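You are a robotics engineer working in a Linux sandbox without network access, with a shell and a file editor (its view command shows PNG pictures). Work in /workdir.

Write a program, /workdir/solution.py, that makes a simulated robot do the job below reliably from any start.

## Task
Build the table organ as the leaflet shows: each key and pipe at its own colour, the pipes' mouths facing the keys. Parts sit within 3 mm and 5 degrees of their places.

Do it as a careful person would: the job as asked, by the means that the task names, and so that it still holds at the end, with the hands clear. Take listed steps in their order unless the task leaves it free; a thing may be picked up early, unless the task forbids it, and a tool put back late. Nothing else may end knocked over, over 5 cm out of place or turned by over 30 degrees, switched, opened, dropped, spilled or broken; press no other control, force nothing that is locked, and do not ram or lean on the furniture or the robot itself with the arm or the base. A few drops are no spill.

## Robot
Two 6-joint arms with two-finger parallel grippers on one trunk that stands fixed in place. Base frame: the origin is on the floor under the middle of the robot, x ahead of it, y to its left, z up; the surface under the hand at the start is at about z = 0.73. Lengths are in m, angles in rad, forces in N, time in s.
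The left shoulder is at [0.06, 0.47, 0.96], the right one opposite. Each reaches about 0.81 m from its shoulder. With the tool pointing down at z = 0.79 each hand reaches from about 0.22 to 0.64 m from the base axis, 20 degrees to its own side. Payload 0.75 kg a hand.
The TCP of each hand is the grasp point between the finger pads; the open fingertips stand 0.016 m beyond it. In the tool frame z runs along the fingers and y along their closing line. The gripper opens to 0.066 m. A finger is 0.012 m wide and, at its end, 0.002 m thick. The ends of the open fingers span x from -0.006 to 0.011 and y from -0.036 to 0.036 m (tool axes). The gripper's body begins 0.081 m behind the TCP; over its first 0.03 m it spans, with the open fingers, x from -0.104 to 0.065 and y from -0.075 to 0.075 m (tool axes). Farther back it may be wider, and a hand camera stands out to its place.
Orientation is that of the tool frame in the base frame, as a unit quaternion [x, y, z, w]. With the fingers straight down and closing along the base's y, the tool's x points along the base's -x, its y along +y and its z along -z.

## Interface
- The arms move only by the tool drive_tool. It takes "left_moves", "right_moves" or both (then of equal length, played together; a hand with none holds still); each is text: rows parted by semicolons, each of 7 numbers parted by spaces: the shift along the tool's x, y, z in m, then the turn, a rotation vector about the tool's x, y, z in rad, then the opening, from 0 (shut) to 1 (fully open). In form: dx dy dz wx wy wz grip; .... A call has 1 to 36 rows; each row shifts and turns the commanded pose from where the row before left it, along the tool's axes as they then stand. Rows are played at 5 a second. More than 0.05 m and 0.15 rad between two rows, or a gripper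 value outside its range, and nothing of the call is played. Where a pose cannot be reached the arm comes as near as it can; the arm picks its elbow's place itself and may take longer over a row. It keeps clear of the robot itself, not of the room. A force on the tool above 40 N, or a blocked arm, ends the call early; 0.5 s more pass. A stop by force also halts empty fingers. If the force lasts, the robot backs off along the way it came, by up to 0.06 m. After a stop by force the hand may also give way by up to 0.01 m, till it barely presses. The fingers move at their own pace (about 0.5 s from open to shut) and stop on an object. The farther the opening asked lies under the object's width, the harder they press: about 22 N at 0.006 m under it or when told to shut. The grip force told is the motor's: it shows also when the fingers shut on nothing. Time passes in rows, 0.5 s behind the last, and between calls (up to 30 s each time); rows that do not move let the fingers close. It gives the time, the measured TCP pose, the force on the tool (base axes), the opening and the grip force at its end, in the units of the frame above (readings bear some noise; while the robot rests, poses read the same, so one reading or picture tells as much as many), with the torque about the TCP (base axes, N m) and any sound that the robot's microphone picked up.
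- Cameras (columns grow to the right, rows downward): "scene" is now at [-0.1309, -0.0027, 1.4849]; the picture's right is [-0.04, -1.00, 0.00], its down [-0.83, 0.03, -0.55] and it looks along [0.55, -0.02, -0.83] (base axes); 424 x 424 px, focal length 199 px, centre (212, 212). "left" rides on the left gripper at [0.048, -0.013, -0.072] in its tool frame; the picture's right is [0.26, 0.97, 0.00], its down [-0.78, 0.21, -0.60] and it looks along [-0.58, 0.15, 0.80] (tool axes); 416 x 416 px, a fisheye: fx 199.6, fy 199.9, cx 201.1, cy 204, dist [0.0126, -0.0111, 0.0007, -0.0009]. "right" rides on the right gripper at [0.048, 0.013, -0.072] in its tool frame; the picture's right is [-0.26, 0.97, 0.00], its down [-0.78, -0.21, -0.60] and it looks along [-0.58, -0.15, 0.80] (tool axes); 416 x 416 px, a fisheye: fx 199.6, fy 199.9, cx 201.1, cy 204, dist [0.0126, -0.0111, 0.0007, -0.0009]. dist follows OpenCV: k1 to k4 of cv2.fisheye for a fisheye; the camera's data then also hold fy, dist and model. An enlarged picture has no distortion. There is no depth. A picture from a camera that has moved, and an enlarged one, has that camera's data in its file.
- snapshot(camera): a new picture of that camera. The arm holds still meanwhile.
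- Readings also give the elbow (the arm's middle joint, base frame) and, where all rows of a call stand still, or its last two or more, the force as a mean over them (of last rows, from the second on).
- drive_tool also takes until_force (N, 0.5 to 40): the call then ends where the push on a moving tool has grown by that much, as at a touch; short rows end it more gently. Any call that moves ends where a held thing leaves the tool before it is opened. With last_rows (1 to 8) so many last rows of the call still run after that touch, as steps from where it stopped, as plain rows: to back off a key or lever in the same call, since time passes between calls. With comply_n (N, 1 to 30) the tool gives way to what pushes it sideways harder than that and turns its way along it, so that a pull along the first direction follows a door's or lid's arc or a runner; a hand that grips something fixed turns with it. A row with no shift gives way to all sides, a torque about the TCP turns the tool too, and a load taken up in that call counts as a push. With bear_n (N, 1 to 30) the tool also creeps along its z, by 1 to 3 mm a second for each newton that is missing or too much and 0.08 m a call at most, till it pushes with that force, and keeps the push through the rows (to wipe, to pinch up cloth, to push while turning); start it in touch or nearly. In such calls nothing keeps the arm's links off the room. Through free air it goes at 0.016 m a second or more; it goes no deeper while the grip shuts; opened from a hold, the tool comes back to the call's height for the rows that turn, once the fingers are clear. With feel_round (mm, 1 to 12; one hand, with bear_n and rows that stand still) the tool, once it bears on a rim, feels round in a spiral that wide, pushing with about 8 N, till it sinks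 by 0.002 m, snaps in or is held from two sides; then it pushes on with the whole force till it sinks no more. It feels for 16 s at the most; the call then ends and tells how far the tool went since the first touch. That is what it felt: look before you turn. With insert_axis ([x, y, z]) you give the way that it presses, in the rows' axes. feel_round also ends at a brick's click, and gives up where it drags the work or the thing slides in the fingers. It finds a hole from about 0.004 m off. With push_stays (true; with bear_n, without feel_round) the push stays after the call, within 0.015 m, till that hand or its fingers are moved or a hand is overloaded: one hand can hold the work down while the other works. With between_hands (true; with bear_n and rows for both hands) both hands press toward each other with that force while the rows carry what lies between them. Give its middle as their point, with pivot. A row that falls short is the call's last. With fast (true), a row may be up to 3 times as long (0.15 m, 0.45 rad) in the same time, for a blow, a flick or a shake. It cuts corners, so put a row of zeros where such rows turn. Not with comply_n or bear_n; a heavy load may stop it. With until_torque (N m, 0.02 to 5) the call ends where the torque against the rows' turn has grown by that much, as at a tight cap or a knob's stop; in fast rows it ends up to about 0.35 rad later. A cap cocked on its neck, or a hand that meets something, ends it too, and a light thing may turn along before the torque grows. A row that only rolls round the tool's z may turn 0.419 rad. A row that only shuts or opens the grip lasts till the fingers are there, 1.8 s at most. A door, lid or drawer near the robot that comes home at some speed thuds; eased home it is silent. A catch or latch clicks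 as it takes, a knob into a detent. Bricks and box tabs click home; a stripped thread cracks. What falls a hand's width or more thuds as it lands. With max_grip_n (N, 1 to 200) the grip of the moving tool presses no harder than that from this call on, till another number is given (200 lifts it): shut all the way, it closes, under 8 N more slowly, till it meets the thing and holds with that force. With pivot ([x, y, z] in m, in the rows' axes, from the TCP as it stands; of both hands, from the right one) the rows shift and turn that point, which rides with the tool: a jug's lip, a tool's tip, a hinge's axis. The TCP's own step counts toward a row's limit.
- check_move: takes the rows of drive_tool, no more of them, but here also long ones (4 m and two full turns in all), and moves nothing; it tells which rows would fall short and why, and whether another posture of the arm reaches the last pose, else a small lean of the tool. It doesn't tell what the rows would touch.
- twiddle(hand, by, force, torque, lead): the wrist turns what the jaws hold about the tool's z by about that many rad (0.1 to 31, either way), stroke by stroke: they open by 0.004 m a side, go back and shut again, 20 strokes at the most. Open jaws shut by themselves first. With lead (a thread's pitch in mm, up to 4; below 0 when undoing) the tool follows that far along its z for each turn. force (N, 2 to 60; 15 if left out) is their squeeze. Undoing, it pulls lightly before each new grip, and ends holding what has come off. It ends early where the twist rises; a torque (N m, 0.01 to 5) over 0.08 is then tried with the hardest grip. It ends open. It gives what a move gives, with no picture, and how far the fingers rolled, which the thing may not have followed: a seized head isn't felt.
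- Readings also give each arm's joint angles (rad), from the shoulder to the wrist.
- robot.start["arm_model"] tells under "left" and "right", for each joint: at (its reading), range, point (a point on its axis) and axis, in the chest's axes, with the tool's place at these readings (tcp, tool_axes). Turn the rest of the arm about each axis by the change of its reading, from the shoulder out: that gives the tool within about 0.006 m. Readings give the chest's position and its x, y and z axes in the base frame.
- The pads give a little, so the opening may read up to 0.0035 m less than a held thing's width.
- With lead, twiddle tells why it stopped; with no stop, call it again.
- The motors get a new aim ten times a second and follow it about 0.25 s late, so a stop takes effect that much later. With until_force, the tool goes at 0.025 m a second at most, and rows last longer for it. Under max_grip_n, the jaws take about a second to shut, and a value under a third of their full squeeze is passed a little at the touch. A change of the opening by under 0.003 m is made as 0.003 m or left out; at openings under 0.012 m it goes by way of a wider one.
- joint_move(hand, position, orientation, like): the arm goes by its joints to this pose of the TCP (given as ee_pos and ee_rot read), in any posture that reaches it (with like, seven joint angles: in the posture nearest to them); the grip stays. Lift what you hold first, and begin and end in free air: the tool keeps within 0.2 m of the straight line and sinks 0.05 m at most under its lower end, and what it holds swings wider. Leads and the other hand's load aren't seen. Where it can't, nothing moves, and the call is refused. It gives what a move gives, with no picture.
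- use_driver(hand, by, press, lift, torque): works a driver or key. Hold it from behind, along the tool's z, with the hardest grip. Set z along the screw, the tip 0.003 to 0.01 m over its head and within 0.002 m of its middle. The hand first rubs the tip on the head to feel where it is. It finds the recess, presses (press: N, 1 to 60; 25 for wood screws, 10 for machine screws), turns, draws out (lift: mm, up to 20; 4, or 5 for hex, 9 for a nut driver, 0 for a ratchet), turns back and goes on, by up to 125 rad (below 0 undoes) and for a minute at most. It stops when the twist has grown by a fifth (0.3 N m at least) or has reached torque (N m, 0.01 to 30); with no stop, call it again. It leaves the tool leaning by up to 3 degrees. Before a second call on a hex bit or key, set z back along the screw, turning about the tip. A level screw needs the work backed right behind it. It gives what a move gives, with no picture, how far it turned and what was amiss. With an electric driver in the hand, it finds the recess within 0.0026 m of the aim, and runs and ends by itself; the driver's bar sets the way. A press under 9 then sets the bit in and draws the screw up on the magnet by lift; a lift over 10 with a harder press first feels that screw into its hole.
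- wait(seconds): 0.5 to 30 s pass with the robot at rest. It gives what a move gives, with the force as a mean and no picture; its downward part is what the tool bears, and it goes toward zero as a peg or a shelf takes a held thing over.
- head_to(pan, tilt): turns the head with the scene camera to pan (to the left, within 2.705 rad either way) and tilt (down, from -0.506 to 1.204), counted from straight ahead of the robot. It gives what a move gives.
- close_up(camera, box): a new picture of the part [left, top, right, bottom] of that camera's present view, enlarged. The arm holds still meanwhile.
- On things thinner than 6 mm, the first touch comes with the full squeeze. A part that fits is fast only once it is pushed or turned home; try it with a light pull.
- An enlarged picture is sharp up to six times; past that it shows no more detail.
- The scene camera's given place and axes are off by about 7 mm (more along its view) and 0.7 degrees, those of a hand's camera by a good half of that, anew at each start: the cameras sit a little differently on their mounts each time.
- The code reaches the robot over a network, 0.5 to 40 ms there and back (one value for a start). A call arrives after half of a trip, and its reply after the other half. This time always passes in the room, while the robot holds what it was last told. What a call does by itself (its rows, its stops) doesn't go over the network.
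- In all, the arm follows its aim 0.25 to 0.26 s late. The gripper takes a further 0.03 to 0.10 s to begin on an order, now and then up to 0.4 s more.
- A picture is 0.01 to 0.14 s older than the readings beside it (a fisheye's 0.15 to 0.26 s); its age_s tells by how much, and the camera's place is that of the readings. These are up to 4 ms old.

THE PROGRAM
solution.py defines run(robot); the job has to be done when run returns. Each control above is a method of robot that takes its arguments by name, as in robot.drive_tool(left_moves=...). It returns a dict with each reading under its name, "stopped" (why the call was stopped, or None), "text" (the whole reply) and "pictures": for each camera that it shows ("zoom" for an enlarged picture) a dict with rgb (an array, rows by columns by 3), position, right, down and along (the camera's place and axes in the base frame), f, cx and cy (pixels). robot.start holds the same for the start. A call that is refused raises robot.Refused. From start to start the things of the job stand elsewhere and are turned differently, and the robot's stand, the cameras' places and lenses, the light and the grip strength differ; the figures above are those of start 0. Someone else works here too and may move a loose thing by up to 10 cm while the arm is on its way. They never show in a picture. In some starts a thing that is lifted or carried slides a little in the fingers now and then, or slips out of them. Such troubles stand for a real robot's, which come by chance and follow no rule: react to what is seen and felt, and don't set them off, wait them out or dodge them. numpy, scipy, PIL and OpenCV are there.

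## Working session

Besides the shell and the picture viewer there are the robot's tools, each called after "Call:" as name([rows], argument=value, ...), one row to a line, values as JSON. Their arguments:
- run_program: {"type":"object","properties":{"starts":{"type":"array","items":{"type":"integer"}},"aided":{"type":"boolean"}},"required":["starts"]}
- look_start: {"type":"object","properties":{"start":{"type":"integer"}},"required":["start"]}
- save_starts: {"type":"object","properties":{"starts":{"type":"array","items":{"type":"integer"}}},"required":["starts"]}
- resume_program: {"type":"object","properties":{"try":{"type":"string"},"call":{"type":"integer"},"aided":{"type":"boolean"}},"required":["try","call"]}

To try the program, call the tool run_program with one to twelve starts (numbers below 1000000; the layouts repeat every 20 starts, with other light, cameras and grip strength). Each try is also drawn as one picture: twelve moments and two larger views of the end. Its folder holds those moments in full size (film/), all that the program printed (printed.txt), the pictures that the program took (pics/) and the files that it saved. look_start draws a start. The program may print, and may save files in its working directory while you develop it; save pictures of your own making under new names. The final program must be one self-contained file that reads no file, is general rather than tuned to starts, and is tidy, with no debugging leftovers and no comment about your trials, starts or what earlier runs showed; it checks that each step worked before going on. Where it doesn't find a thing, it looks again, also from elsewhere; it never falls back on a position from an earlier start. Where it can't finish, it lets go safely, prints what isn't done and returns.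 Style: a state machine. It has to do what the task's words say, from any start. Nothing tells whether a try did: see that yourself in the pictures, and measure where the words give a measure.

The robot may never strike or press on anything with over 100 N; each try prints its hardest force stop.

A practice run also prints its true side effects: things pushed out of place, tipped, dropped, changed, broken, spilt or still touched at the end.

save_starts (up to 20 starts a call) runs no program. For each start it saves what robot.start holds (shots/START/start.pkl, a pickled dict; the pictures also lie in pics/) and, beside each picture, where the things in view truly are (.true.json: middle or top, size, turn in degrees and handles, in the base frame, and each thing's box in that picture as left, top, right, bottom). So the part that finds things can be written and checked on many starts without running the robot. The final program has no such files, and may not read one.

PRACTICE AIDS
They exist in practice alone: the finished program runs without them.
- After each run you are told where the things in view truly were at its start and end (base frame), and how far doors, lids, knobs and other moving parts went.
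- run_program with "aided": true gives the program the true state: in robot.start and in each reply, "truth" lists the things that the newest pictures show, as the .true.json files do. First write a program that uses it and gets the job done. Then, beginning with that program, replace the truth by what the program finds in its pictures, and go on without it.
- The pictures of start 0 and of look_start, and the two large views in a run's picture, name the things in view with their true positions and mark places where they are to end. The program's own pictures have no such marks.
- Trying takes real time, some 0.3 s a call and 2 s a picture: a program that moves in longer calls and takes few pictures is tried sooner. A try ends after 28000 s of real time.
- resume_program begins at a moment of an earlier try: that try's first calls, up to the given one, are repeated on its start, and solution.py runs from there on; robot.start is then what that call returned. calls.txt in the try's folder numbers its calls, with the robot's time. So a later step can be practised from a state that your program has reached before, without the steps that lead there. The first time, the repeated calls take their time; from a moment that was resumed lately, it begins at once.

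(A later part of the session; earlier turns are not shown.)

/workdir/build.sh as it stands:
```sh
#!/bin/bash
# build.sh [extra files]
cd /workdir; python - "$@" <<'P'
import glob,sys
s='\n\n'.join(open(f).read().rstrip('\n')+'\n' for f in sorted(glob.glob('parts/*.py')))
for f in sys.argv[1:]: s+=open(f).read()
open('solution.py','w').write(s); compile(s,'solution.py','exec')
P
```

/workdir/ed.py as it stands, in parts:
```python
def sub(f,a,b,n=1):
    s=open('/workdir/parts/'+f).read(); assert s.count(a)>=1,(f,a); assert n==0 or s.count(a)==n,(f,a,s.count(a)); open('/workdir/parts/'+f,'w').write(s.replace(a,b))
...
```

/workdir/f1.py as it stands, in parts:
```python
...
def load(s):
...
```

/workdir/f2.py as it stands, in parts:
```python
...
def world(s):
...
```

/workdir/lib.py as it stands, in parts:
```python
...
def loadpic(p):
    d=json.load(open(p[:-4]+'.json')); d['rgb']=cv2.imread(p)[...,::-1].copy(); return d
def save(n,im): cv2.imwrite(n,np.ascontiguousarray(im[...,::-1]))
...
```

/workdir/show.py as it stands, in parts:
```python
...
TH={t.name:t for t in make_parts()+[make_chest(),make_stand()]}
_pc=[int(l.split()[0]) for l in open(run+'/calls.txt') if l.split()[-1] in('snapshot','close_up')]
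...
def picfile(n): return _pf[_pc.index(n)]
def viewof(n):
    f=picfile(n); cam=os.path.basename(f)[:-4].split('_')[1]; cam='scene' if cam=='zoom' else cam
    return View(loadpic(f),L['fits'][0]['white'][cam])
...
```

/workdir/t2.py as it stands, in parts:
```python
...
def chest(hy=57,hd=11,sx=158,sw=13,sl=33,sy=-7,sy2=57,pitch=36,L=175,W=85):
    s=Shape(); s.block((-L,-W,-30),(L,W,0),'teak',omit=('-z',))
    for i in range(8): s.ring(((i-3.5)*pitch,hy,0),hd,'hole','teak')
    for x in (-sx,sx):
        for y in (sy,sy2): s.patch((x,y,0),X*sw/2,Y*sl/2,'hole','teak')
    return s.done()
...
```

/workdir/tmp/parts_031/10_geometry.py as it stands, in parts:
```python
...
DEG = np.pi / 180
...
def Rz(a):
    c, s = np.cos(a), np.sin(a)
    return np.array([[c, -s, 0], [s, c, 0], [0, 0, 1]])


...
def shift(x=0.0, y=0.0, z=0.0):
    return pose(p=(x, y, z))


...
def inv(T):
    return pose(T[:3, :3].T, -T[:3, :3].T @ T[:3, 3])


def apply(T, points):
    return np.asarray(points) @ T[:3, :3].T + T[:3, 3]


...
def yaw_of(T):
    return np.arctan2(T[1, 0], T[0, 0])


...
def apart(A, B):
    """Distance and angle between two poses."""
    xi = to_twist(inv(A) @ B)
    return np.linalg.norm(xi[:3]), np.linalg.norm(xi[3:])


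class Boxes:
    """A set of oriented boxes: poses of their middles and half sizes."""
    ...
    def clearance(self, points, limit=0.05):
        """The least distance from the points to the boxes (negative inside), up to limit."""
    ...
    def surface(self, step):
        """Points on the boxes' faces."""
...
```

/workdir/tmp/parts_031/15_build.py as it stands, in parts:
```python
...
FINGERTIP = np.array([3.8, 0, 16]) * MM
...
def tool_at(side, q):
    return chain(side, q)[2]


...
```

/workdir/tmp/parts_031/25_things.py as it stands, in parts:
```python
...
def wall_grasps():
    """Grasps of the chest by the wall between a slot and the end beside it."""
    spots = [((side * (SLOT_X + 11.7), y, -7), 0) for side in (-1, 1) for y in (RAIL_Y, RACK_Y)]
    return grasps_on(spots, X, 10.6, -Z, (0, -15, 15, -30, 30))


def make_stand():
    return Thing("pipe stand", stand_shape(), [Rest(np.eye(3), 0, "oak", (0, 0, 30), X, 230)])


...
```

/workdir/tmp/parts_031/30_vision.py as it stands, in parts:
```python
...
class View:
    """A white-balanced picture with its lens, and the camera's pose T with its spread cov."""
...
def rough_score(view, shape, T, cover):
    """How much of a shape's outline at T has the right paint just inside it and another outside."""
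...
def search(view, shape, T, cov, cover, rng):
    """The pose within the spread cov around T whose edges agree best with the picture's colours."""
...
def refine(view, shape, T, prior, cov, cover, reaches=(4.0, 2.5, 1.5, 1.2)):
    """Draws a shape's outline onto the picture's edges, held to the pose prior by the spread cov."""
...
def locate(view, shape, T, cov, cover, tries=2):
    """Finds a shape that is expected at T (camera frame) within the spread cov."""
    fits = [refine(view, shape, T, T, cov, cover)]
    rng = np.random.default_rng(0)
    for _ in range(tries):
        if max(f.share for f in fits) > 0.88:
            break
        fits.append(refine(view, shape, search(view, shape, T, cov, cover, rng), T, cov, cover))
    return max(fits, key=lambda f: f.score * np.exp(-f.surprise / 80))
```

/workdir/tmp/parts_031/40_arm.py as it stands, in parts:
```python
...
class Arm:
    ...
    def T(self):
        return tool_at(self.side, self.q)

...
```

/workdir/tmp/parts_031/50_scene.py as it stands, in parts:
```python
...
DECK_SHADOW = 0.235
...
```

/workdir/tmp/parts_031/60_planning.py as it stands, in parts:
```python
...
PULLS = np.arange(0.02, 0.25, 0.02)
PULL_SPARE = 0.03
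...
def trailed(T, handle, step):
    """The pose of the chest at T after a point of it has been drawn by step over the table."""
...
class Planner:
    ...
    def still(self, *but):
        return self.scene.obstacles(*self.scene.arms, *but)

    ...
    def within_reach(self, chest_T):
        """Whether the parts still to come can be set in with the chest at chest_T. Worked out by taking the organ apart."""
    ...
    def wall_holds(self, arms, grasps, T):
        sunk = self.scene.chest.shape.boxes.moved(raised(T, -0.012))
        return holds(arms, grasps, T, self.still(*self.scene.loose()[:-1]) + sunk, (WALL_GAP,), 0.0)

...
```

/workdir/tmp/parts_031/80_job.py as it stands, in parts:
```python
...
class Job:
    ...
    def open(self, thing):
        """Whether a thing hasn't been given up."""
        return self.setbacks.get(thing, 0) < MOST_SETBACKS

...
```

```bash
cd /workdir && python - <<'E'
import sys; sys.argv=['x','31.118']
exec(open('show.py').read().split("if __name__")[0])
import cv2
from PIL import Image
print([n for n in _pc if n<135])
im=np.hstack([np.array(Image.open(picfile(n)).convert('RGB')) for n in (107,108,109)])
Image.fromarray(im).resize((1400,int(1400*im.shape[0]/im.shape[1]))).save('tmp/show.png')
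E
cat f2.py | head -22 | cut -c1-240
```

```text
[3, 13, 14, 15, 16, 22, 27, 32, 37, 50, 55, 59, 63, 71, 72, 73, 74, 82, 85, 89, 93, 107, 108, 109, 116, 119, 122, 126]
exec(open('lib.py').read())
class FR:
    def __init__(s,n): s.start=pickle.load(open(f'shots/{n}/start.pkl','rb'))
def world(s):
    w=Worker(FR(s)); sc=w.scene; t={}
    for f in glob.glob(f'shots/{s}/pics/*.true.json'):
        d=json.load(open(f)); d=d if isinstance(d,list) else d.get('things',d)
        for x in d: t[x['name']]=x
    W=truthposes(t.values()); P=sc.parts; sc.chest.T=levelled(W['organ wind chest'],.796); P[8].T=levelled(W['black key rail'],.73); P[9].T=levelled(W['pipe rack board'],.73)
    for i,c in enumerate(COLOURS): P[i].T=levelled(W[c+' organ key'],.73) if c+' organ key' in W else None
    a,b=W['orange lipped organ pipe'][:3,3],W['yellow lipped organ pipe'][:3,3]; d=b-a; sc.stand.T=flat(*((a+b)/2)[:2],0.73,np.arctan2(d[1],d[0]))@shift(y=-0.0355)
    for c,(x,y) in dict(orange=(-87,37),green=(-29,37),red=(29,37),yellow=(87,37),purple=(-87,-37),teal=(-29,-37),pink=(29,-37),blue=(87,-37)).items():
        n=c+' lipped organ pipe'; P[10+COLOURS.index(c)].T=flat(*apply(sc.stand.T,[x*MM,y*MM,.006]),yaw_of(W[n]) if n in W else yaw_of(sc.stand.T))
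    sc.clutter=Boxes()
    for a in sc.arms: a.read=posture_for(a.side,[pose(DOWN,np.array(PARKING)*(1,-SIDES[a.side],1))])[1][0]
    return w
if __name__=='__main__':
  for s in map(int,sys.argv[1:]):
    w=world(s); sc=w.scene; row=[]; t0=time.time(); worst=0
    for p in sc.parts:
        if p.T is None: row.append('?'); continue
        A=w.planner.picks(p); B=w.planner.places(p,sc.arms,p.square); c=('p' if not A else '')+('X' if not B else '')
```

View /workdir/tmp/show.png

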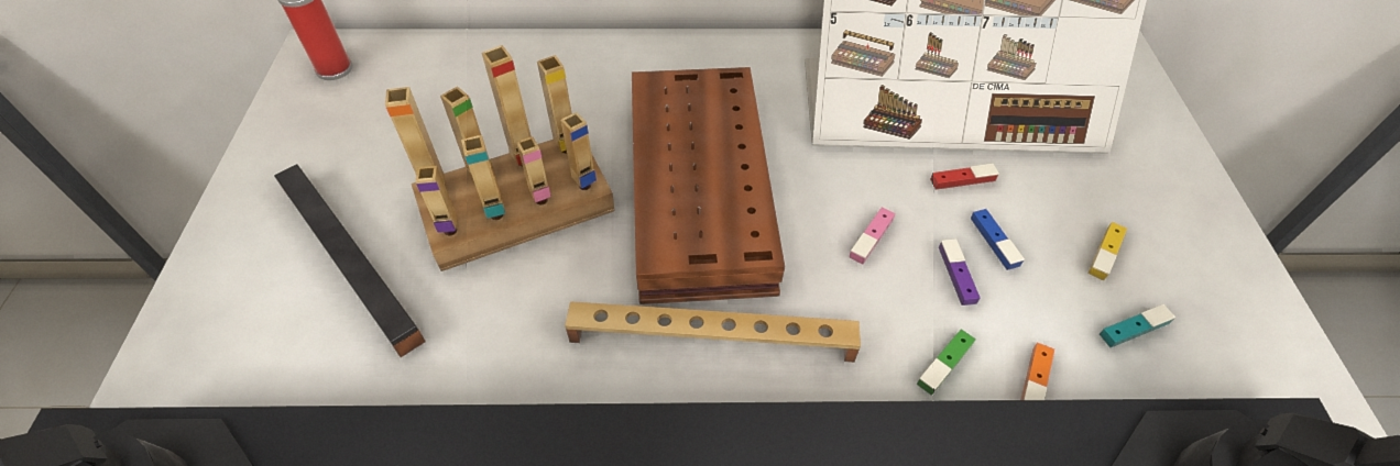

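```bash
cd /workdir && ./build.sh && head -12 lib.py | cut -c1-200; cat > t37.py <<'E'
exec(open('f2.py').read().split("if __name__")[0])
def level(w,T):
    global EASY_ENOUGH
    for e in (0.8,1.0,1.3,1.6,1.9,2.2,3,5):
        EASY_ENOUGH=e
        if w.planner.within_reach(T): return e
    return 99
for s in map(int,sys.argv[1:]):
    w=world(s); t=time.time(); T=w.scene.chest.T
    print(s,(T[:2,3]*1e3).round(0),round(yaw_of(T)/DEG),level(w,T),'%.0fs'%(time.time()-t),flush=True)
E
(OMP_NUM_THREADS=1 python t37.py 0 1 2 3 4 5 6 7 8 9 > tmp/a.txt & OMP_NUM_THREADS=1 python t37.py 10 11 12 13 14 15 16 17 18 19 > tmp/b.txt; wait); cat tmp/a.txt tmp/b.txt
```

```text
import numpy as np, cv2, pickle, json, glob, time, sys
from scipy.spatial.transform import Rotation
for _f in sorted(glob.glob('/workdir/parts/*.py')):
    exec(compile(open(_f).read(),_f,'exec'))
np.set_printoptions(suppress=True,linewidth=200)
J6=[0,1,3,4,5,6]
def loadpic(p):
    d=json.load(open(p[:-4]+'.json')); d['rgb']=cv2.imread(p)[...,::-1].copy(); return d
def save(n,im): cv2.imwrite(n,np.ascontiguousarray(im[...,::-1]))
def rgb8(v,g=1.0): return (255*np.clip(v.image*0.8,0,1)**g).astype(np.uint8)
def grid(ims,cols,h=424,names=None):
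    ims=[np.ascontiguousarray(cv2.resize(i,(int(round(i.shape[1]*h/i.shape[0])),h),interpolation=cv2.INTER_AREA if i.shape[0]>h else cv2.INTER_CUBIC)) for i in ims]
0 [497. -26.] 87 0.8 0s
1 [450. -51.] -89 0.8 0s
2 [482.  22.] -92 0.8 0s
3 [487.  13.] -91 0.8 0s
4 [491. -14.] -87 0.8 0s
5 [493. -50.] -90 0.8 0s
6 [479.  20.] -92 0.8 0s
7 [507. -26.] -90 0.8 0s
8 [440. -62.] -93 0.8 0s
9 [617. -64.] 8 99 0s
10 [ 543. -150.] -93 0.8 0s
11 [545.  56.] -92 5 1s
12 [526. -37.] -89 1.0 1s
13 [461. -56.] -90 0.8 0s
14 [551.   0.] 156 99 2s
15 [469.  15.] -90 0.8 0s
16 [482.  14.] -83 0.8 1s
17 [441. -97.] -88 0.8 0s
18 [529. -15.] -177 99 3s
19 [484.  17.] -88 0.8 0s
```

```bash
cd /workdir && cat > t38.py <<'E'
exec(open('t37.py').read().split("for s in map")[0])
for s in map(int,sys.argv[1:]):
    w=world(s); self=w.planner; scene,chest=w.scene,w.scene.chest; t=time.time()
    fixed, rim = self.still(chest, *scene.parts), chest.surface[np.abs(chest.surface[:, 2] + 0.02) < 0.015]
    starts=self.wall_holds(scene.arms, wall_grasps(), chest.T); print('layout',s,len(starts))
    for distance in PULLS:
        options = []
        for start, swing in product(starts, (0, -20, 20)):
            handle, line = apply(start.grasp.T, FINGERTIP), Rz(swing * DEG) @ -X
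            goal = trailed(chest.T, handle, (distance + PULL_SPARE) * line)
            points = apply(goal, rim)
            if points[:, 0].min() > DECK_SHADOW and fixed.clearance(points) > 0.012:
                options += [(start.cost + end.cost + abs(swing) / 40, start, end, trailed(chest.T, handle, distance * line),swing)
                            for end in self.wall_holds([start.arm], [start.grasp], goal) if np.abs(end.qs[0] - start.qs[0]).max() < 1.3]
        seen=set(); row=[]
        for cost,start,end,T,swing in sorted(options,key=lambda o:o[0]):
            h=apply(start.grasp.T, FINGERTIP); k=(round(h[0]*1e3,-2),round(h[1]*1e3,-1),swing)
            if k in seen: continue
            seen.add(k); row.append('%s%s%+d c%.1f y%d L%.1f'%('+' if k[0]>0 else '-','b' if k[1]>20 else 'f',swing,cost,yaw_of(T)/DEG,level(w,T)))
        print('%.2f'%distance,' | '.join(row[:7]),flush=True)
E
(OMP_NUM_THREADS=1 timeout 560 python t38.py 11 9 > tmp/a.txt & OMP_NUM_THREADS=1 timeout 560 python t38.py 14 18 > tmp/b.txt; wait); cat tmp/a.txt tmp/b.txt | cut -c1-190
```

```text
layout 11 18
0.02 -f+0 c0.4 y-88 L5.0 | -b+0 c0.4 y-88 L5.0 | +f+0 c0.4 y-95 L1.3 | +b+0 c0.5 y-95 L1.6 | -f-20 c0.9 y-88 L5.0 | -f+20 c0.9 y-88 L5.0 | -b-20 c0.9 y-88 L5.0
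0.04 -f+0 c0.4 y-84 L5.0 | -b+0 c0.4 y-84 L5.0 | +f+0 c0.4 y-99 L1.6 | +b+0 c0.5 y-99 L1.6 | -f-20 c0.9 y-85 L5.0 | -f+20 c0.9 y-84 L5.0 | -b-20 c0.9 y-84 L5.0
0.06 -f+0 c0.4 y-80 L5.0 | -b+0 c0.4 y-81 L5.0 | +f+0 c0.4 y-103 L99.0 | +b+0 c0.5 y-103 L99.0 | -f+20 c0.9 y-81 L5.0 | -b-20 c0.9 y-80 L5.0 | -b+20 c0.9 y-82 L5.0
0.08 -f+0 c0.4 y-77 L5.0 | -b+0 c0.4 y-77 L5.0 | +f+0 c0.4 y-106 L99.0 | +b+0 c0.5 y-106 L99.0 | -f+20 c0.9 y-77 L5.0 | -b+20 c0.9 y-79 L5.0 | +f-20 c0.9 y-106 L99.0
0.10 -b+0 c0.4 y-73 L5.0 | +f+0 c0.4 y-110 L1.6 | +b+0 c0.5 y-110 L99.0 | -f+20 c0.9 y-73 L5.0 | -b+20 c0.9 y-76 L5.0 | +f-20 c0.9 y-110 L99.0 | +f+20 c0.9 y-108 L1.0
0.12 -b+0 c0.4 y-69 L5.0 | +f+0 c0.4 y-113 L1.0 | +b+0 c0.5 y-114 L1.9 | -f+20 c0.9 y-69 L5.0 | -b+20 c0.9 y-73 L5.0 | +f-20 c0.9 y-114 L99.0 | +f+20 c0.9 y-110 L0.8
0.14 -b+0 c0.4 y-66 L5.0 | +f+0 c0.4 y-117 L0.8 | +b+0 c0.5 y-118 L1.6 | -f+20 c0.9 y-65 L5.0 | -b+20 c0.9 y-69 L5.0 | +f-20 c0.9 y-118 L3.0 | +f+20 c0.9 y-113 L0.8
0.16 -b+0 c0.4 y-62 L5.0 | +f+0 c0.4 y-120 L1.3 | +b+0 c0.5 y-121 L1.6 | -f+20 c0.9 y-62 L5.0 | -b+20 c0.9 y-66 L5.0 | +f-20 c0.9 y-121 L99.0 | +f+20 c0.9 y-116 L0.8
0.18 -b+0 c0.4 y-58 L5.0 | +f+0 c0.4 y-123 L1.0 | +b+0 c0.5 y-125 L99.0 | -f+20 c0.9 y-58 L5.0 | -b+20 c0.9 y-62 L5.0 | +f-20 c0.9 y-125 L99.0 | +f+20 c0.9 y-118 L0.8
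0.20 -b+0 c0.4 y-55 L5.0 | +f+0 c0.4 y-126 L0.8 | +b+0 c0.5 y-128 L99.0 | -f+20 c0.9 y-54 L5.0 | -b+20 c0.9 y-58 L5.0 | +f-20 c0.9 y-129 L99.0 | +f+20 c0.9 y-121 L0.8
0.22 +b+0 c0.5 y-132 L1.3 | -f+20 c0.9 y-51 L5.0 | +f-20 c0.9 y-132 L99.0 | -b+20 c1.0 y-55 L5.0 | +b+20 c1.0 y-129 L0.8
0.24 +b+20 c1.0 y-132 L0.8
layout 9 19
0.02 -f+0 c0.4 y7 L99.0 | -b+0 c0.4 y8 L99.0 | -f-20 c0.9 y6 L99.0 | -f+20 c0.9 y8 L99.0 | -b-20 c0.9 y7 L99.0 | -b+20 c0.9 y9 L99.0
0.04 -f+0 c0.4 y6 L99.0 | -b+0 c0.4 y9 L99.0 | -f-20 c0.9 y4 L99.0 | -f+20 c0.9 y9 L99.0 | -b-20 c0.9 y6 L99.0 | -b+20 c0.9 y11 L99.0
0.06 -f+0 c0.4 y6 L99.0 | -b+0 c0.4 y9 L99.0 | -f-20 c0.9 y2 L99.0 | -f+20 c0.9 y9 L99.0 | -b-20 c0.9 y6 L99.0 | -b+20 c0.9 y13 L99.0
0.08 -f+0 c0.4 y5 L99.0 | -b+0 c0.4 y10 L99.0 | -f-20 c0.9 y1 L99.0 | -f+20 c0.9 y10 L99.0 | -b-20 c0.9 y5 L99.0 | -b+20 c0.9 y14 L99.0
0.10 -f+0 c0.4 y4 L99.0 | -b+0 c0.4 y10 L99.0 | -f-20 c0.9 y0 L99.0 | -f+20 c0.9 y10 L99.0 | -b-20 c0.9 y5 L99.0 | -b+20 c0.9 y16 L99.0
0.12 -f+0 c0.4 y4 L99.0 | -b+0 c0.4 y11 L99.0 | -f+20 c0.9 y11 L99.0 | -f-20 c0.9 y-1 L99.0 | -b-20 c0.9 y4 L99.0 | -b+20 c0.9 y17 L99.0
0.14 -f+0 c0.4 y3 L99.0 | -b+0 c0.4 y11 L99.0 | -f+20 c0.9 y11 L99.0 | -f-20 c0.9 y-3 L99.0 | -b-20 c0.9 y4 L99.0 | -b+20 c0.9 y19 L99.0
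0.16 -f+0 c0.4 y3 L5.0 | -b+0 c0.4 y12 L99.0 | -f+20 c0.9 y11 L99.0 | -f-20 c0.9 y-4 L5.0 | -b-20 c0.9 y3 L99.0 | -b+20 c0.9 y20 L99.0
0.18 -f-20 c0.9 y-5 L5.0 | -b-20 c0.9 y3 L5.0
0.20 
0.22 
0.24 
layout 14 23
0.02 +f+0 c0.4 y157 L99.0 | +b+0 c0.4 y156 L99.0 | +f-20 c0.9 y156 L99.0 | +f+20 c0.9 y158 L99.0 | +b-20 c0.9 y155 L1.3 | +b+20 c0.9 y157 L99.0
0.04 +f+0 c0.4 y159 L99.0 | +b+0 c0.4 y156 L0.8 | +f-20 c0.9 y156 L0.8 | +f+20 c0.9 y161 L99.0 | +b-20 c0.9 y154 L0.8 | +b+20 c0.9 y159 L0.8
0.06 +f+0 c0.4 y160 L0.8 | +b+0 c0.4 y157 L0.8 | +f-20 c0.9 y157 L0.8 | +f+20 c0.9 y163 L99.0 | +b-20 c0.9 y153 L0.8 | +b+20 c0.9 y160 L0.8
0.08 +f+0 c0.4 y162 L0.8 | +b+0 c0.4 y157 L0.8 | +f+20 c0.9 y166 L1.0 | +b-20 c0.9 y152 L0.8 | +b+20 c0.9 y161 L0.8
0.10 +f+0 c0.4 y163 L0.8 | +f-20 c0.9 y157 L0.8 | +f+20 c0.9 y168 L0.8 | +b+20 c0.9 y163 L0.8
0.12 +f+20 c0.9 y170 L0.8
0.14 
0.16 
0.18 
0.20 
0.22 
0.24 
layout 18 24
0.02 +f+0 c0.4 y-177 L99.0 | +b+0 c0.4 y-178 L99.0 | +f-20 c0.9 y-178 L99.0 | +f+20 c0.9 y-175 L99.0 | +b-20 c0.9 y-179 L99.0 | +b+20 c0.9 y-177 L99.0
0.04 +f+0 c0.4 y-177 L99.0 | +b+0 c0.4 y-179 L99.0 | +f-20 c0.9 y-179 L99.0 | +f+20 c0.9 y-174 L99.0 | +b-20 c0.9 y178 L99.0 | +b+20 c0.9 y-177 L99.0
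0.06 +f+0 c0.4 y-177 L99.0 | +b+0 c0.4 y179 L99.0 | +f-20 c0.9 y179 L99.0 | +f+20 c0.9 y-173 L99.0 | +b-20 c0.9 y176 L99.0 | +b+20 c0.9 y-177 L99.0
0.08 +f+0 c0.4 y-177 L99.0 | +b+0 c0.4 y178 L1.0 | +f-20 c0.9 y178 L99.0 | +f+20 c0.9 y-172 L99.0 | +b-20 c0.9 y173 L1.0 | +b+20 c0.9 y-177 L99.0
0.10 
0.12 
0.14 
0.16 
0.18 
0.20 
0.22 
0.24 
```

```bash
cd /workdir && cat t31.py | cut -c1-220; cat > t39.py <<'E'
# release of pipes: tool's drift on opening and on backing off, against the lean afterwards
exec(open('lib.py').read())
import re
rows=[]
for run in sorted(glob.glob('runs/029*')+glob.glob('runs/03*')):
    if not glob.glob(run+'/log.pkl') or run.endswith(('031_start100','030_start92','030_start88','030_start93')): continue
    M={m[5]:m for m in pickle.load(open(run+'/log.pkl','rb'))['moves']}; txt=open(run+'/full.txt').read().splitlines(); nx=None; last=None
    for l in txt:
        if l.startswith('  next') and '|' not in l: nx=l
        m=re.match(r'   (\d+) \[.*rot \[(.*?)\]',l)
        if m: last=(int(m[1]),np.array(m[2].split(),float)); continue
        m=re.match(r'   onchest (\d+) (\w+) pipe \[(.*?)\]',l)
        if m and last and int(m[1])-last[0]==4 and last[0]+1 in M:
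            n=last[0]; a,b,c=M[n+1],M[n+2],M[n+3]; T0=tool_at(a[0],a[2]); tip=lambda q:(apply(inv(T0)@tool_at(a[0],q),FINGERTIP)-FINGERTIP)*1e3
            v=np.array(m[3].split(),float); z=re.search(r' z\[(.*?)\] x\[(.*?)\].*gap(\d+)',nx); Z_,X_=np.array(z[1].split(),float),np.array(z[2].split(),float); Y_=np.cross(Z_,X_)
            d=v[3:5]-last[1][:2]; top=np.array([d[1],-d[0],0]); 
            rows.append((np.hypot(*v[3:5]),run[5:],n,m[2],top@Y_,top@X_,top@Z_,tip(a[3]),tip(b[3]),tip(c[3]),Z_,z[3])); last=None
print(len(rows),np.percentile([r[0] for r in rows],[50,75,90,95]).round(1))
for r in sorted(rows,key=lambda r:-r[0])[:16]: print('%.1f %s %d %-6s lean along y%.1f x%.1f z%.1f'%r[:7],'open',r[7].round(1),'back',r[8].round(1),r[9].round(1),r[10],r[11])
B=np.array([r[8] for r in rows]); print(np.percentile(np.abs(B[:,1]),[50,90,99]),np.percentile(np.abs(np.array([r[7] for r in rows])),[50,90,99],axis=0))
E
python t39.py
```

```text
# lean before release against lean after
import sys,re,glob,numpy as np
np.set_printoptions(suppress=True,linewidth=220,precision=1)
rows=[]
for run in sorted(sum((glob.glob('runs/%s_*'%r) for r in sys.argv[1:]),[])):
    txt=open(run+'/full.txt').read().splitlines(); prev=None
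    for l in txt:
        if l.startswith('  next'): nx=re.sub(r'\s+',' ',l)
        m=re.match(r'   (\d+) \[(.*?)\] \[(.*?)\] rot \[(.*?)\]',l)
        if m: prev=(int(m[1]),np.array(m[2].split(),float),np.array(m[4].split(),float))
        m=re.match(r'   onchest (\d+) (\w+) pipe \[(.*?)\]',l)
        if m and prev and m[2]!='pipe':
            rows.append((run[5:],m[2],prev[0],prev[1],prev[2],np.array(m[3].split(),float)[3:5],re.search(r'(left|right).*z\[.*?\]',nx)[0],nx.split('gap')[-1])); prev=None
for r in rows:
    if np.hypot(*r[5])>1.1 or np.hypot(*r[4][:2])>0.9: print(*r)
print(len(rows))
221 [0.4 0.7 1.1 1.6]
2.8 030_start83 941 yellow lean along y-1.6 x0.7 z1.0 open [-8.6  0.2  3.8] back [ -7.6  -4.2 -47.7] [ -8.3  -3.8 -47.4] [ 0.8  0.  -0.6] 14
2.3 031_start113 876 yellow lean along y-1.2 x0.8 z1.0 open [0. 0. 0.] back [ -0.7  -0.4 -50.9] [ -0.9  -0.1 -50.9] [ 0.8 -0.  -0.6] 14
2.2 031_start102 850 green  lean along y-1.4 x-0.6 z-1.3 open [-0.6 -0.   0. ] back [ -0.4   0.9 -50.7] [ -0.8   1.8 -52. ] [-0.9  0.  -0.4] 14
2.2 031_start111 1335 red    lean along y-1.9 x0.2 z1.2 open [-2.3 -0.1  0.1] back [  7.6  -3.  -50.4] [  7.6  -3.2 -50.4] [ 1.   0.  -0.2] 14
2.1 031_start114 1076 orange lean along y1.4 x-0.4 z-0.9 open [-2.9  0.4  1.6] back [ -2.   -0.2 -50.1] [ -2.    0.5 -50.3] [-0.9 -0.  -0.4] 14
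2.1 031_start101 1154 blue   lean along y0.7 x0.3 z0.4 open [-7.5 -0.4  4.1] back [ -5.3   1.5 -45.1] [ -6.1   0.5 -44.8] [-0.8 -0.  -0.6] 14
2.1 029_start69 740 green  lean along y1.0 x1.4 z-0.5 open [-0.4  0.2  0. ] back [ -2.8   2.5 -48.8] [ -3.3   2.7 -50.4] [ 0.3 -0.  -0.9] 14
2.1 031_start114 1114 orange lean along y-1.2 x-0.5 z-1.1 open [-0.2  0.   0. ] back [ -0.   -0.9 -50.3] [  1.   -0.8 -50.8] [-0.9 -0.  -0.4] 14
1.9 030_start81 1486 teal   lean along y1.4 x0.2 z-0.1 open [1.3 0.2 1.9] back [ -3.1  -0.6 -49.7] [ -3.7  -0.2 -50.6] [-0.6 -0.  -0.8] 14
1.8 031_start113 1011 red    lean along y1.6 x-0.2 z0.2 open [-0.4 -0.2  0. ] back [ -4.    1.  -53.4] [ -4.7   1.  -54.4] [ 0.6 -0.  -0.8] 14
1.8 030_start90 779 orange lean along y0.3 x-0.4 z2.2 open [2.6 0.2 0.4] back [  0.8   0.  -51. ] [  0.8   0.3 -51. ] [-1.   0.  -0.2] 14
1.6 031_start109 952 yellow lean along y-0.8 x1.0 z-0.3 open [ 0.2  0.4 -0. ] back [  1.6   2.5 -49.2] [  1.    2.5 -50.8] [ 0.3 -0.  -0.9] 14
1.6 029_start64 1039 red    lean along y1.0 x0.8 z-0.6 open [-0.4 -0.5  0.5] back [  0.3   0.2 -49.4] [ -0.    0.1 -49.9] [ 0.6 -0.  -0.8] 14
1.6 031_start113 769 green  lean along y1.6 x0.2 z0.5 open [-0. -0. -0.] back [  3.1  -0.2 -50.1] [  2.3   0.1 -49.9] [ 0.9  0.  -0.4] 14
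1.5 030_start81 1199 teal   lean along y-1.8 x0.5 z0.6 open [-2.1 -0.4  0.9] back [ -1.3  -0.1 -49.6] [ -1.9  -0.9 -49.3] [-0.8 -0.  -0.6] 14
1.4 030_start82 1068 red    lean along y-1.1 x0.6 z-0.4 open [ 1.1 -0.5  1.3] back [ -1.4  -1.  -47.1] [ -2.4  -1.  -48.4] [ 0.6  0.  -0.8] 14
[1.33853009 3.35585285 4.95460997] [[1.01305368 0.3465928  0.5182475 ]
 [3.31143962 0.99329728 2.00914387]
 [6.53357639 1.88118019 3.84355453]]
```

```bash
cd /workdir && cat ed.py && python - <<'E'
exec(open('ed.py').read())
sub('30_vision.py','''    return max(fits, key=lambda f: f.score * np.exp(-f.surprise / 80))
''','''    return max(fits, key=lambda f: f.score * np.exp(-f.surprise / 80))


def slid(view, shape, fit, cov, cover):
    """A long, even shape still fits fairly well after it has been moved along itself. Tries it all along that line."""
    T = max((fit.T @ shift(x) for x in np.arange(-0.12, 0.121, 0.003)), key=lambda T: rough_score(view, shape, T, cover))
    other = refine(view, shape, T, T, cov, cover)
    return other if other.share > fit.share + 0.05 and other.found > fit.found else fit
''')
E
cat > t40.py <<'E'
# slides: false alarms on logged fits, and detection after made-up moves
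import sys; runs=sys.argv[1:]
import io
src=open('show.py').read().split("if __name__")[0]
rng=np.random.default_rng(0) if 0 else None
from collections import defaultdict
S=defaultdict(list)
for r in runs:
    sys.argv=['x',r]; exec(src); rng=np.random.default_rng(0)
    F=[f for f in L['fits'] if f['name'] in('pipe rack','key rail','chest','pipe stand') and f['ok']]
    for f in F:
        head=f['cam'][2,3]>1.4; z=(f['cam']@f['T'])[2,3]
        if f['name'] in('pipe rack','key rail') and z>.74 or f['name']=='pipe stand': continue
        if f['name']=='chest' and (f['pic']>200 or rng.random()<.6): continue
        v=viewof(f['pic'])
        if head and f['name']!='chest' or head and _pc[_pc.index(f['pic'])-2]==f['pic']-2:
            if rng.random()<.7: continue
            ps=[loadpic(picfile(f['pic']-k)) for k in(2,1,0)]; v=View({**ps[0],'rgb':np.hstack([p['rgb'] for p in ps])},f['white']['scene'])
        sh=TH[f['name']].shape; cover=Boxes(*f['cover']); k=(f['name'],'head' if head else 'hand')
        fit=refine(v,sh,f['T'],f['T'],f['cov'],cover)
        if fit.share<.5: continue
        t=time.time(); o=slid(v,sh,fit,f['cov'],cover); d=apart(o.T,fit.T)[0]
        if d>.004: print('ALARM',r,f['pic'],k,'%.0fmm %.2f/%d -> %.2f/%d'%(d*1e3,fit.share,fit.found,o.share,o.found))
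        dx=rng.choice([-1,1])*rng.choice([.02,.036,.05,.072,.1]); T=fit.T@shift(dx); g=locate(v,sh,T,f['cov'],cover); o=slid(v,sh,g,f['cov'],cover)
        e0,e1=apart(g.T,fit.T)[0],apart(o.T,fit.T)[0]
        S[k].append((e0>.005 and g.share>=.5,e1>.005 and o.share>=.5,g.share))
        if e1>.005 and o.share>=.5: print('  missed',r,f['pic'],k,'dx %.0f left %.0f: %.2f/%d true %.2f/%d'%(dx*1e3,e1*1e3,o.share,o.found,fit.share,fit.found))
for k,v in S.items(): v=np.array(v); print(k,len(v),'fooled before',v[:,0].sum(),'after',v[:,1].sum(),'top shares',np.sort(v[v[:,0]>0,2])[-4:].round(2))
E
(OMP_NUM_THREADS=1 timeout 560 python t40.py 31.102 31.107 31.108 31.112 31.113 31.100 > tmp/a.txt 2>&1 & OMP_NUM_THREADS=1 timeout 560 python t40.py 31.109 31.111 31.114 31.118 31.101 31.103 > tmp/b.txt 2>&1; wait); cat tmp/a.txt tmp/b.txt | cut -c1-150 | tail -70
```

```text
def sub(f,a,b,n=1):
    s=open('/workdir/parts/'+f).read(); assert s.count(a)>=1,(f,a); assert n==0 or s.count(a)==n,(f,a,s.count(a)); open('/workdir/parts/'+f,'w').write(s.replace(a,b))
def span(f,a,b,new):
    s=open('/workdir/parts/'+f).read(); i=s.index(a); j=s.index(b,i+1) if b else len(s); open('/workdir/parts/'+f,'w').write(s[:i]+new+s[j:])
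  missed 31.100 1992 ('pipe rack', 'head') dx 50 left 72: 1.00/295 true 0.66/197
ALARM 31.100 1995 ('pipe rack', 'head') 72mm 0.66/196 -> 1.00/296
  missed 31.100 1995 ('pipe rack', 'head') dx -20 left 72: 1.00/296 true 0.66/196
ALARM 31.100 2148 ('pipe rack', 'head') 72mm 0.66/197 -> 1.00/296
  missed 31.100 2148 ('pipe rack', 'head') dx 100 left 72: 1.00/296 true 0.66/197
ALARM 31.100 2210 ('pipe rack', 'head') 72mm 0.66/196 -> 1.00/295
  missed 31.100 2210 ('pipe rack', 'head') dx -20 left 72: 1.00/296 true 0.66/196
ALARM 31.100 2318 ('pipe rack', 'hand') 72mm 0.72/276 -> 0.93/288
ALARM 31.100 2321 ('pipe rack', 'hand') 72mm 0.72/276 -> 0.91/290
  missed 31.100 2321 ('pipe rack', 'hand') dx 72 left 72: 0.91/290 true 0.72/276
ALARM 31.100 2324 ('pipe rack', 'hand') 72mm 0.71/346 -> 0.88/365
  missed 31.100 2324 ('pipe rack', 'hand') dx -36 left 72: 0.87/364 true 0.71/346
  missed 31.100 2475 ('key rail', 'hand') dx 36 left 26: 0.58/29 true 0.56/25
('pipe rack', 'head') 56 fooled before 47.0 after 18.0 top shares [0.82 0.82 1.   1.  ]
('chest', 'head') 23 fooled before 11.0 after 0.0 top shares [0.64 0.66 0.66 0.72]
('chest', 'hand') 37 fooled before 10.0 after 3.0 top shares [0.58 0.62 0.66 0.66]
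('key rail', 'head') 27 fooled before 18.0 after 0.0 top shares [0.72 0.74 0.75 0.76]
('key rail', 'hand') 20 fooled before 20.0 after 11.0 top shares [0.94 0.95 0.95 0.95]
('pipe rack', 'hand') 25 fooled before 25.0 after 17.0 top shares [0.91 0.92 0.93 0.94]
  missed 31.109 13 ('chest', 'head') dx 72 left 50: 0.57/160 true 1.00/268
  missed 31.109 25 ('chest', 'hand') dx -100 left 36: 0.65/142 true 0.94/233
  missed 31.109 82 ('key rail', 'hand') dx -72 left 73: 0.92/159 true 0.98/194
  missed 31.109 86 ('key rail', 'hand') dx 36 left 36: 0.91/203 true 0.99/213
  missed 31.109 90 ('key rail', 'hand') dx -100 left 100: 0.93/204 true 1.00/250
  missed 31.109 175 ('key rail', 'head') dx -36 left 7: 0.92/152 true 0.90/149
  missed 31.109 512 ('key rail', 'head') dx -36 left 7: 0.96/149 true 0.96/150
  missed 31.109 744 ('pipe rack', 'hand') dx -100 left 108: 0.88/309 true 0.95/365
  missed 31.111 84 ('pipe rack', 'hand') dx -72 left 72: 0.93/275 true 0.97/335
  missed 31.111 88 ('pipe rack', 'hand') dx 36 left 36: 0.86/362 true 0.90/367
  missed 31.111 92 ('pipe rack', 'hand') dx -100 left 108: 0.83/282 true 0.89/382
  missed 31.111 768 ('key rail', 'hand') dx 20 left 21: 0.96/166 true 1.00/176
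  missed 31.111 771 ('key rail', 'hand') dx 72 left 72: 0.95/194 true 1.00/216
  missed 31.111 774 ('key rail', 'hand') dx 100 left 5: 1.00/213 true 1.00/212
  missed 31.111 833 ('pipe rack', 'hand') dx -50 left 36: 0.76/292 true 0.95/307
  missed 31.111 836 ('pipe rack', 'hand') dx 72 left 72: 0.90/211 true 0.94/333
  missed 31.114 84 ('pipe rack', 'hand') dx -72 left 72: 0.94/281 true 0.96/339
  missed 31.114 92 ('pipe rack', 'hand') dx -100 left 108: 0.79/282 true 0.86/384
  missed 31.114 862 ('pipe rack', 'hand') dx 72 left 72: 0.92/305 true 0.96/411
  missed 31.114 865 ('pipe rack', 'hand') dx -50 left 36: 0.87/391 true 0.93/415
  missed 31.114 868 ('pipe rack', 'hand') dx -50 left 36: 0.89/399 true 0.90/413
  missed 31.118 82 ('key rail', 'hand') dx -20 left 20: 0.90/174 true 0.94/187
  missed 31.118 89 ('key rail', 'hand') dx 72 left 72: 0.84/216 true 0.92/228
  missed 31.118 163 ('key rail', 'head') dx 36 left 13: 0.98/156 true 1.00/164
  missed 31.118 187 ('pipe rack', 'head') dx -100 left 8: 1.00/226 true 1.00/228
  missed 31.118 190 ('pipe rack', 'head') dx -100 left 8: 1.00/227 true 1.00/229
  missed 31.118 199 ('pipe rack', 'head') dx -20 left 6: 1.00/227 true 1.00/229
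  missed 31.118 211 ('key rail', 'head') dx -36 left 7: 1.00/164 true 1.00/164
  missed 31.118 244 ('pipe rack', 'head') dx -20 left 6: 1.00/227 true 1.00/229
  missed 31.118 262 ('pipe rack', 'head') dx -100 left 8: 1.00/227 true 1.00/229
  missed 31.118 530 ('key rail', 'hand') dx 100 left 100: 0.97/277 true 1.00/280
  missed 31.118 580 ('pipe rack', 'hand') dx 72 left 72: 0.81/260 true 0.88/346
  missed 31.118 584 ('pipe rack', 'hand') dx 100 left 108: 0.72/209 true 0.83/337
  missed 31.118 588 ('pipe rack', 'hand') dx 50 left 36: 0.79/300 true 0.83/337
  missed 31.101 62 ('chest', 'hand') dx -50 left 41: 0.52/157 true 0.97/288
  missed 31.101 554 ('key rail', 'hand') dx 72 left 73: 0.86/126 true 0.81/91
  missed 31.101 561 ('key rail', 'hand') dx 100 left 101: 0.83/160 true 0.83/173
  missed 31.101 600 ('key rail', 'hand') dx 100 left 100: 0.92/250 true 0.99/263
  missed 31.101 658 ('pipe rack', 'hand') dx -72 left 72: 0.91/354 true 0.97/444
  missed 31.103 292 ('pipe rack', 'head') dx -72 left 72: 1.00/54 true 1.00/115
  missed 31.103 637 ('key rail', 'hand') dx 50 left 50: 0.92/165 true 1.00/210
  missed 31.103 640 ('key rail', 'hand') dx 36 left 34: 0.94/207 true 1.00/240
  missed 31.103 643 ('key rail', 'hand') dx 72 left 72: 0.93/211 true 0.99/273
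  missed 31.103 698 ('pipe rack', 'hand') dx -36 left 36: 0.88/295 true 0.93/361
  missed 31.103 701 ('pipe rack', 'hand') dx 20 left 36: 0.84/413 true 0.90/429
('chest', 'head') 15 fooled before 10.0 after 1.0 top shares [0.63 0.65 0.71 0.72]
('chest', 'hand') 39 fooled before 12.0 after 2.0 top shares [0.6  0.61 0.77 0.78]
('key rail', 'hand') 29 fooled before 29.0 after 15.0 top shares [0.95 0.95 0.96 0.97]
('pipe rack', 'hand') 31 fooled before 30.0 after 17.0 top shares [0.91 0.92 0.93 0.94]
('key rail', 'head') 35 fooled before 27.0 after 4.0 top shares [0.85 0.87 0.9  0.98]
('pipe rack', 'head') 39 fooled before 35.0 after 6.0 top shares [0.79 1.   1.   1.  ]
```

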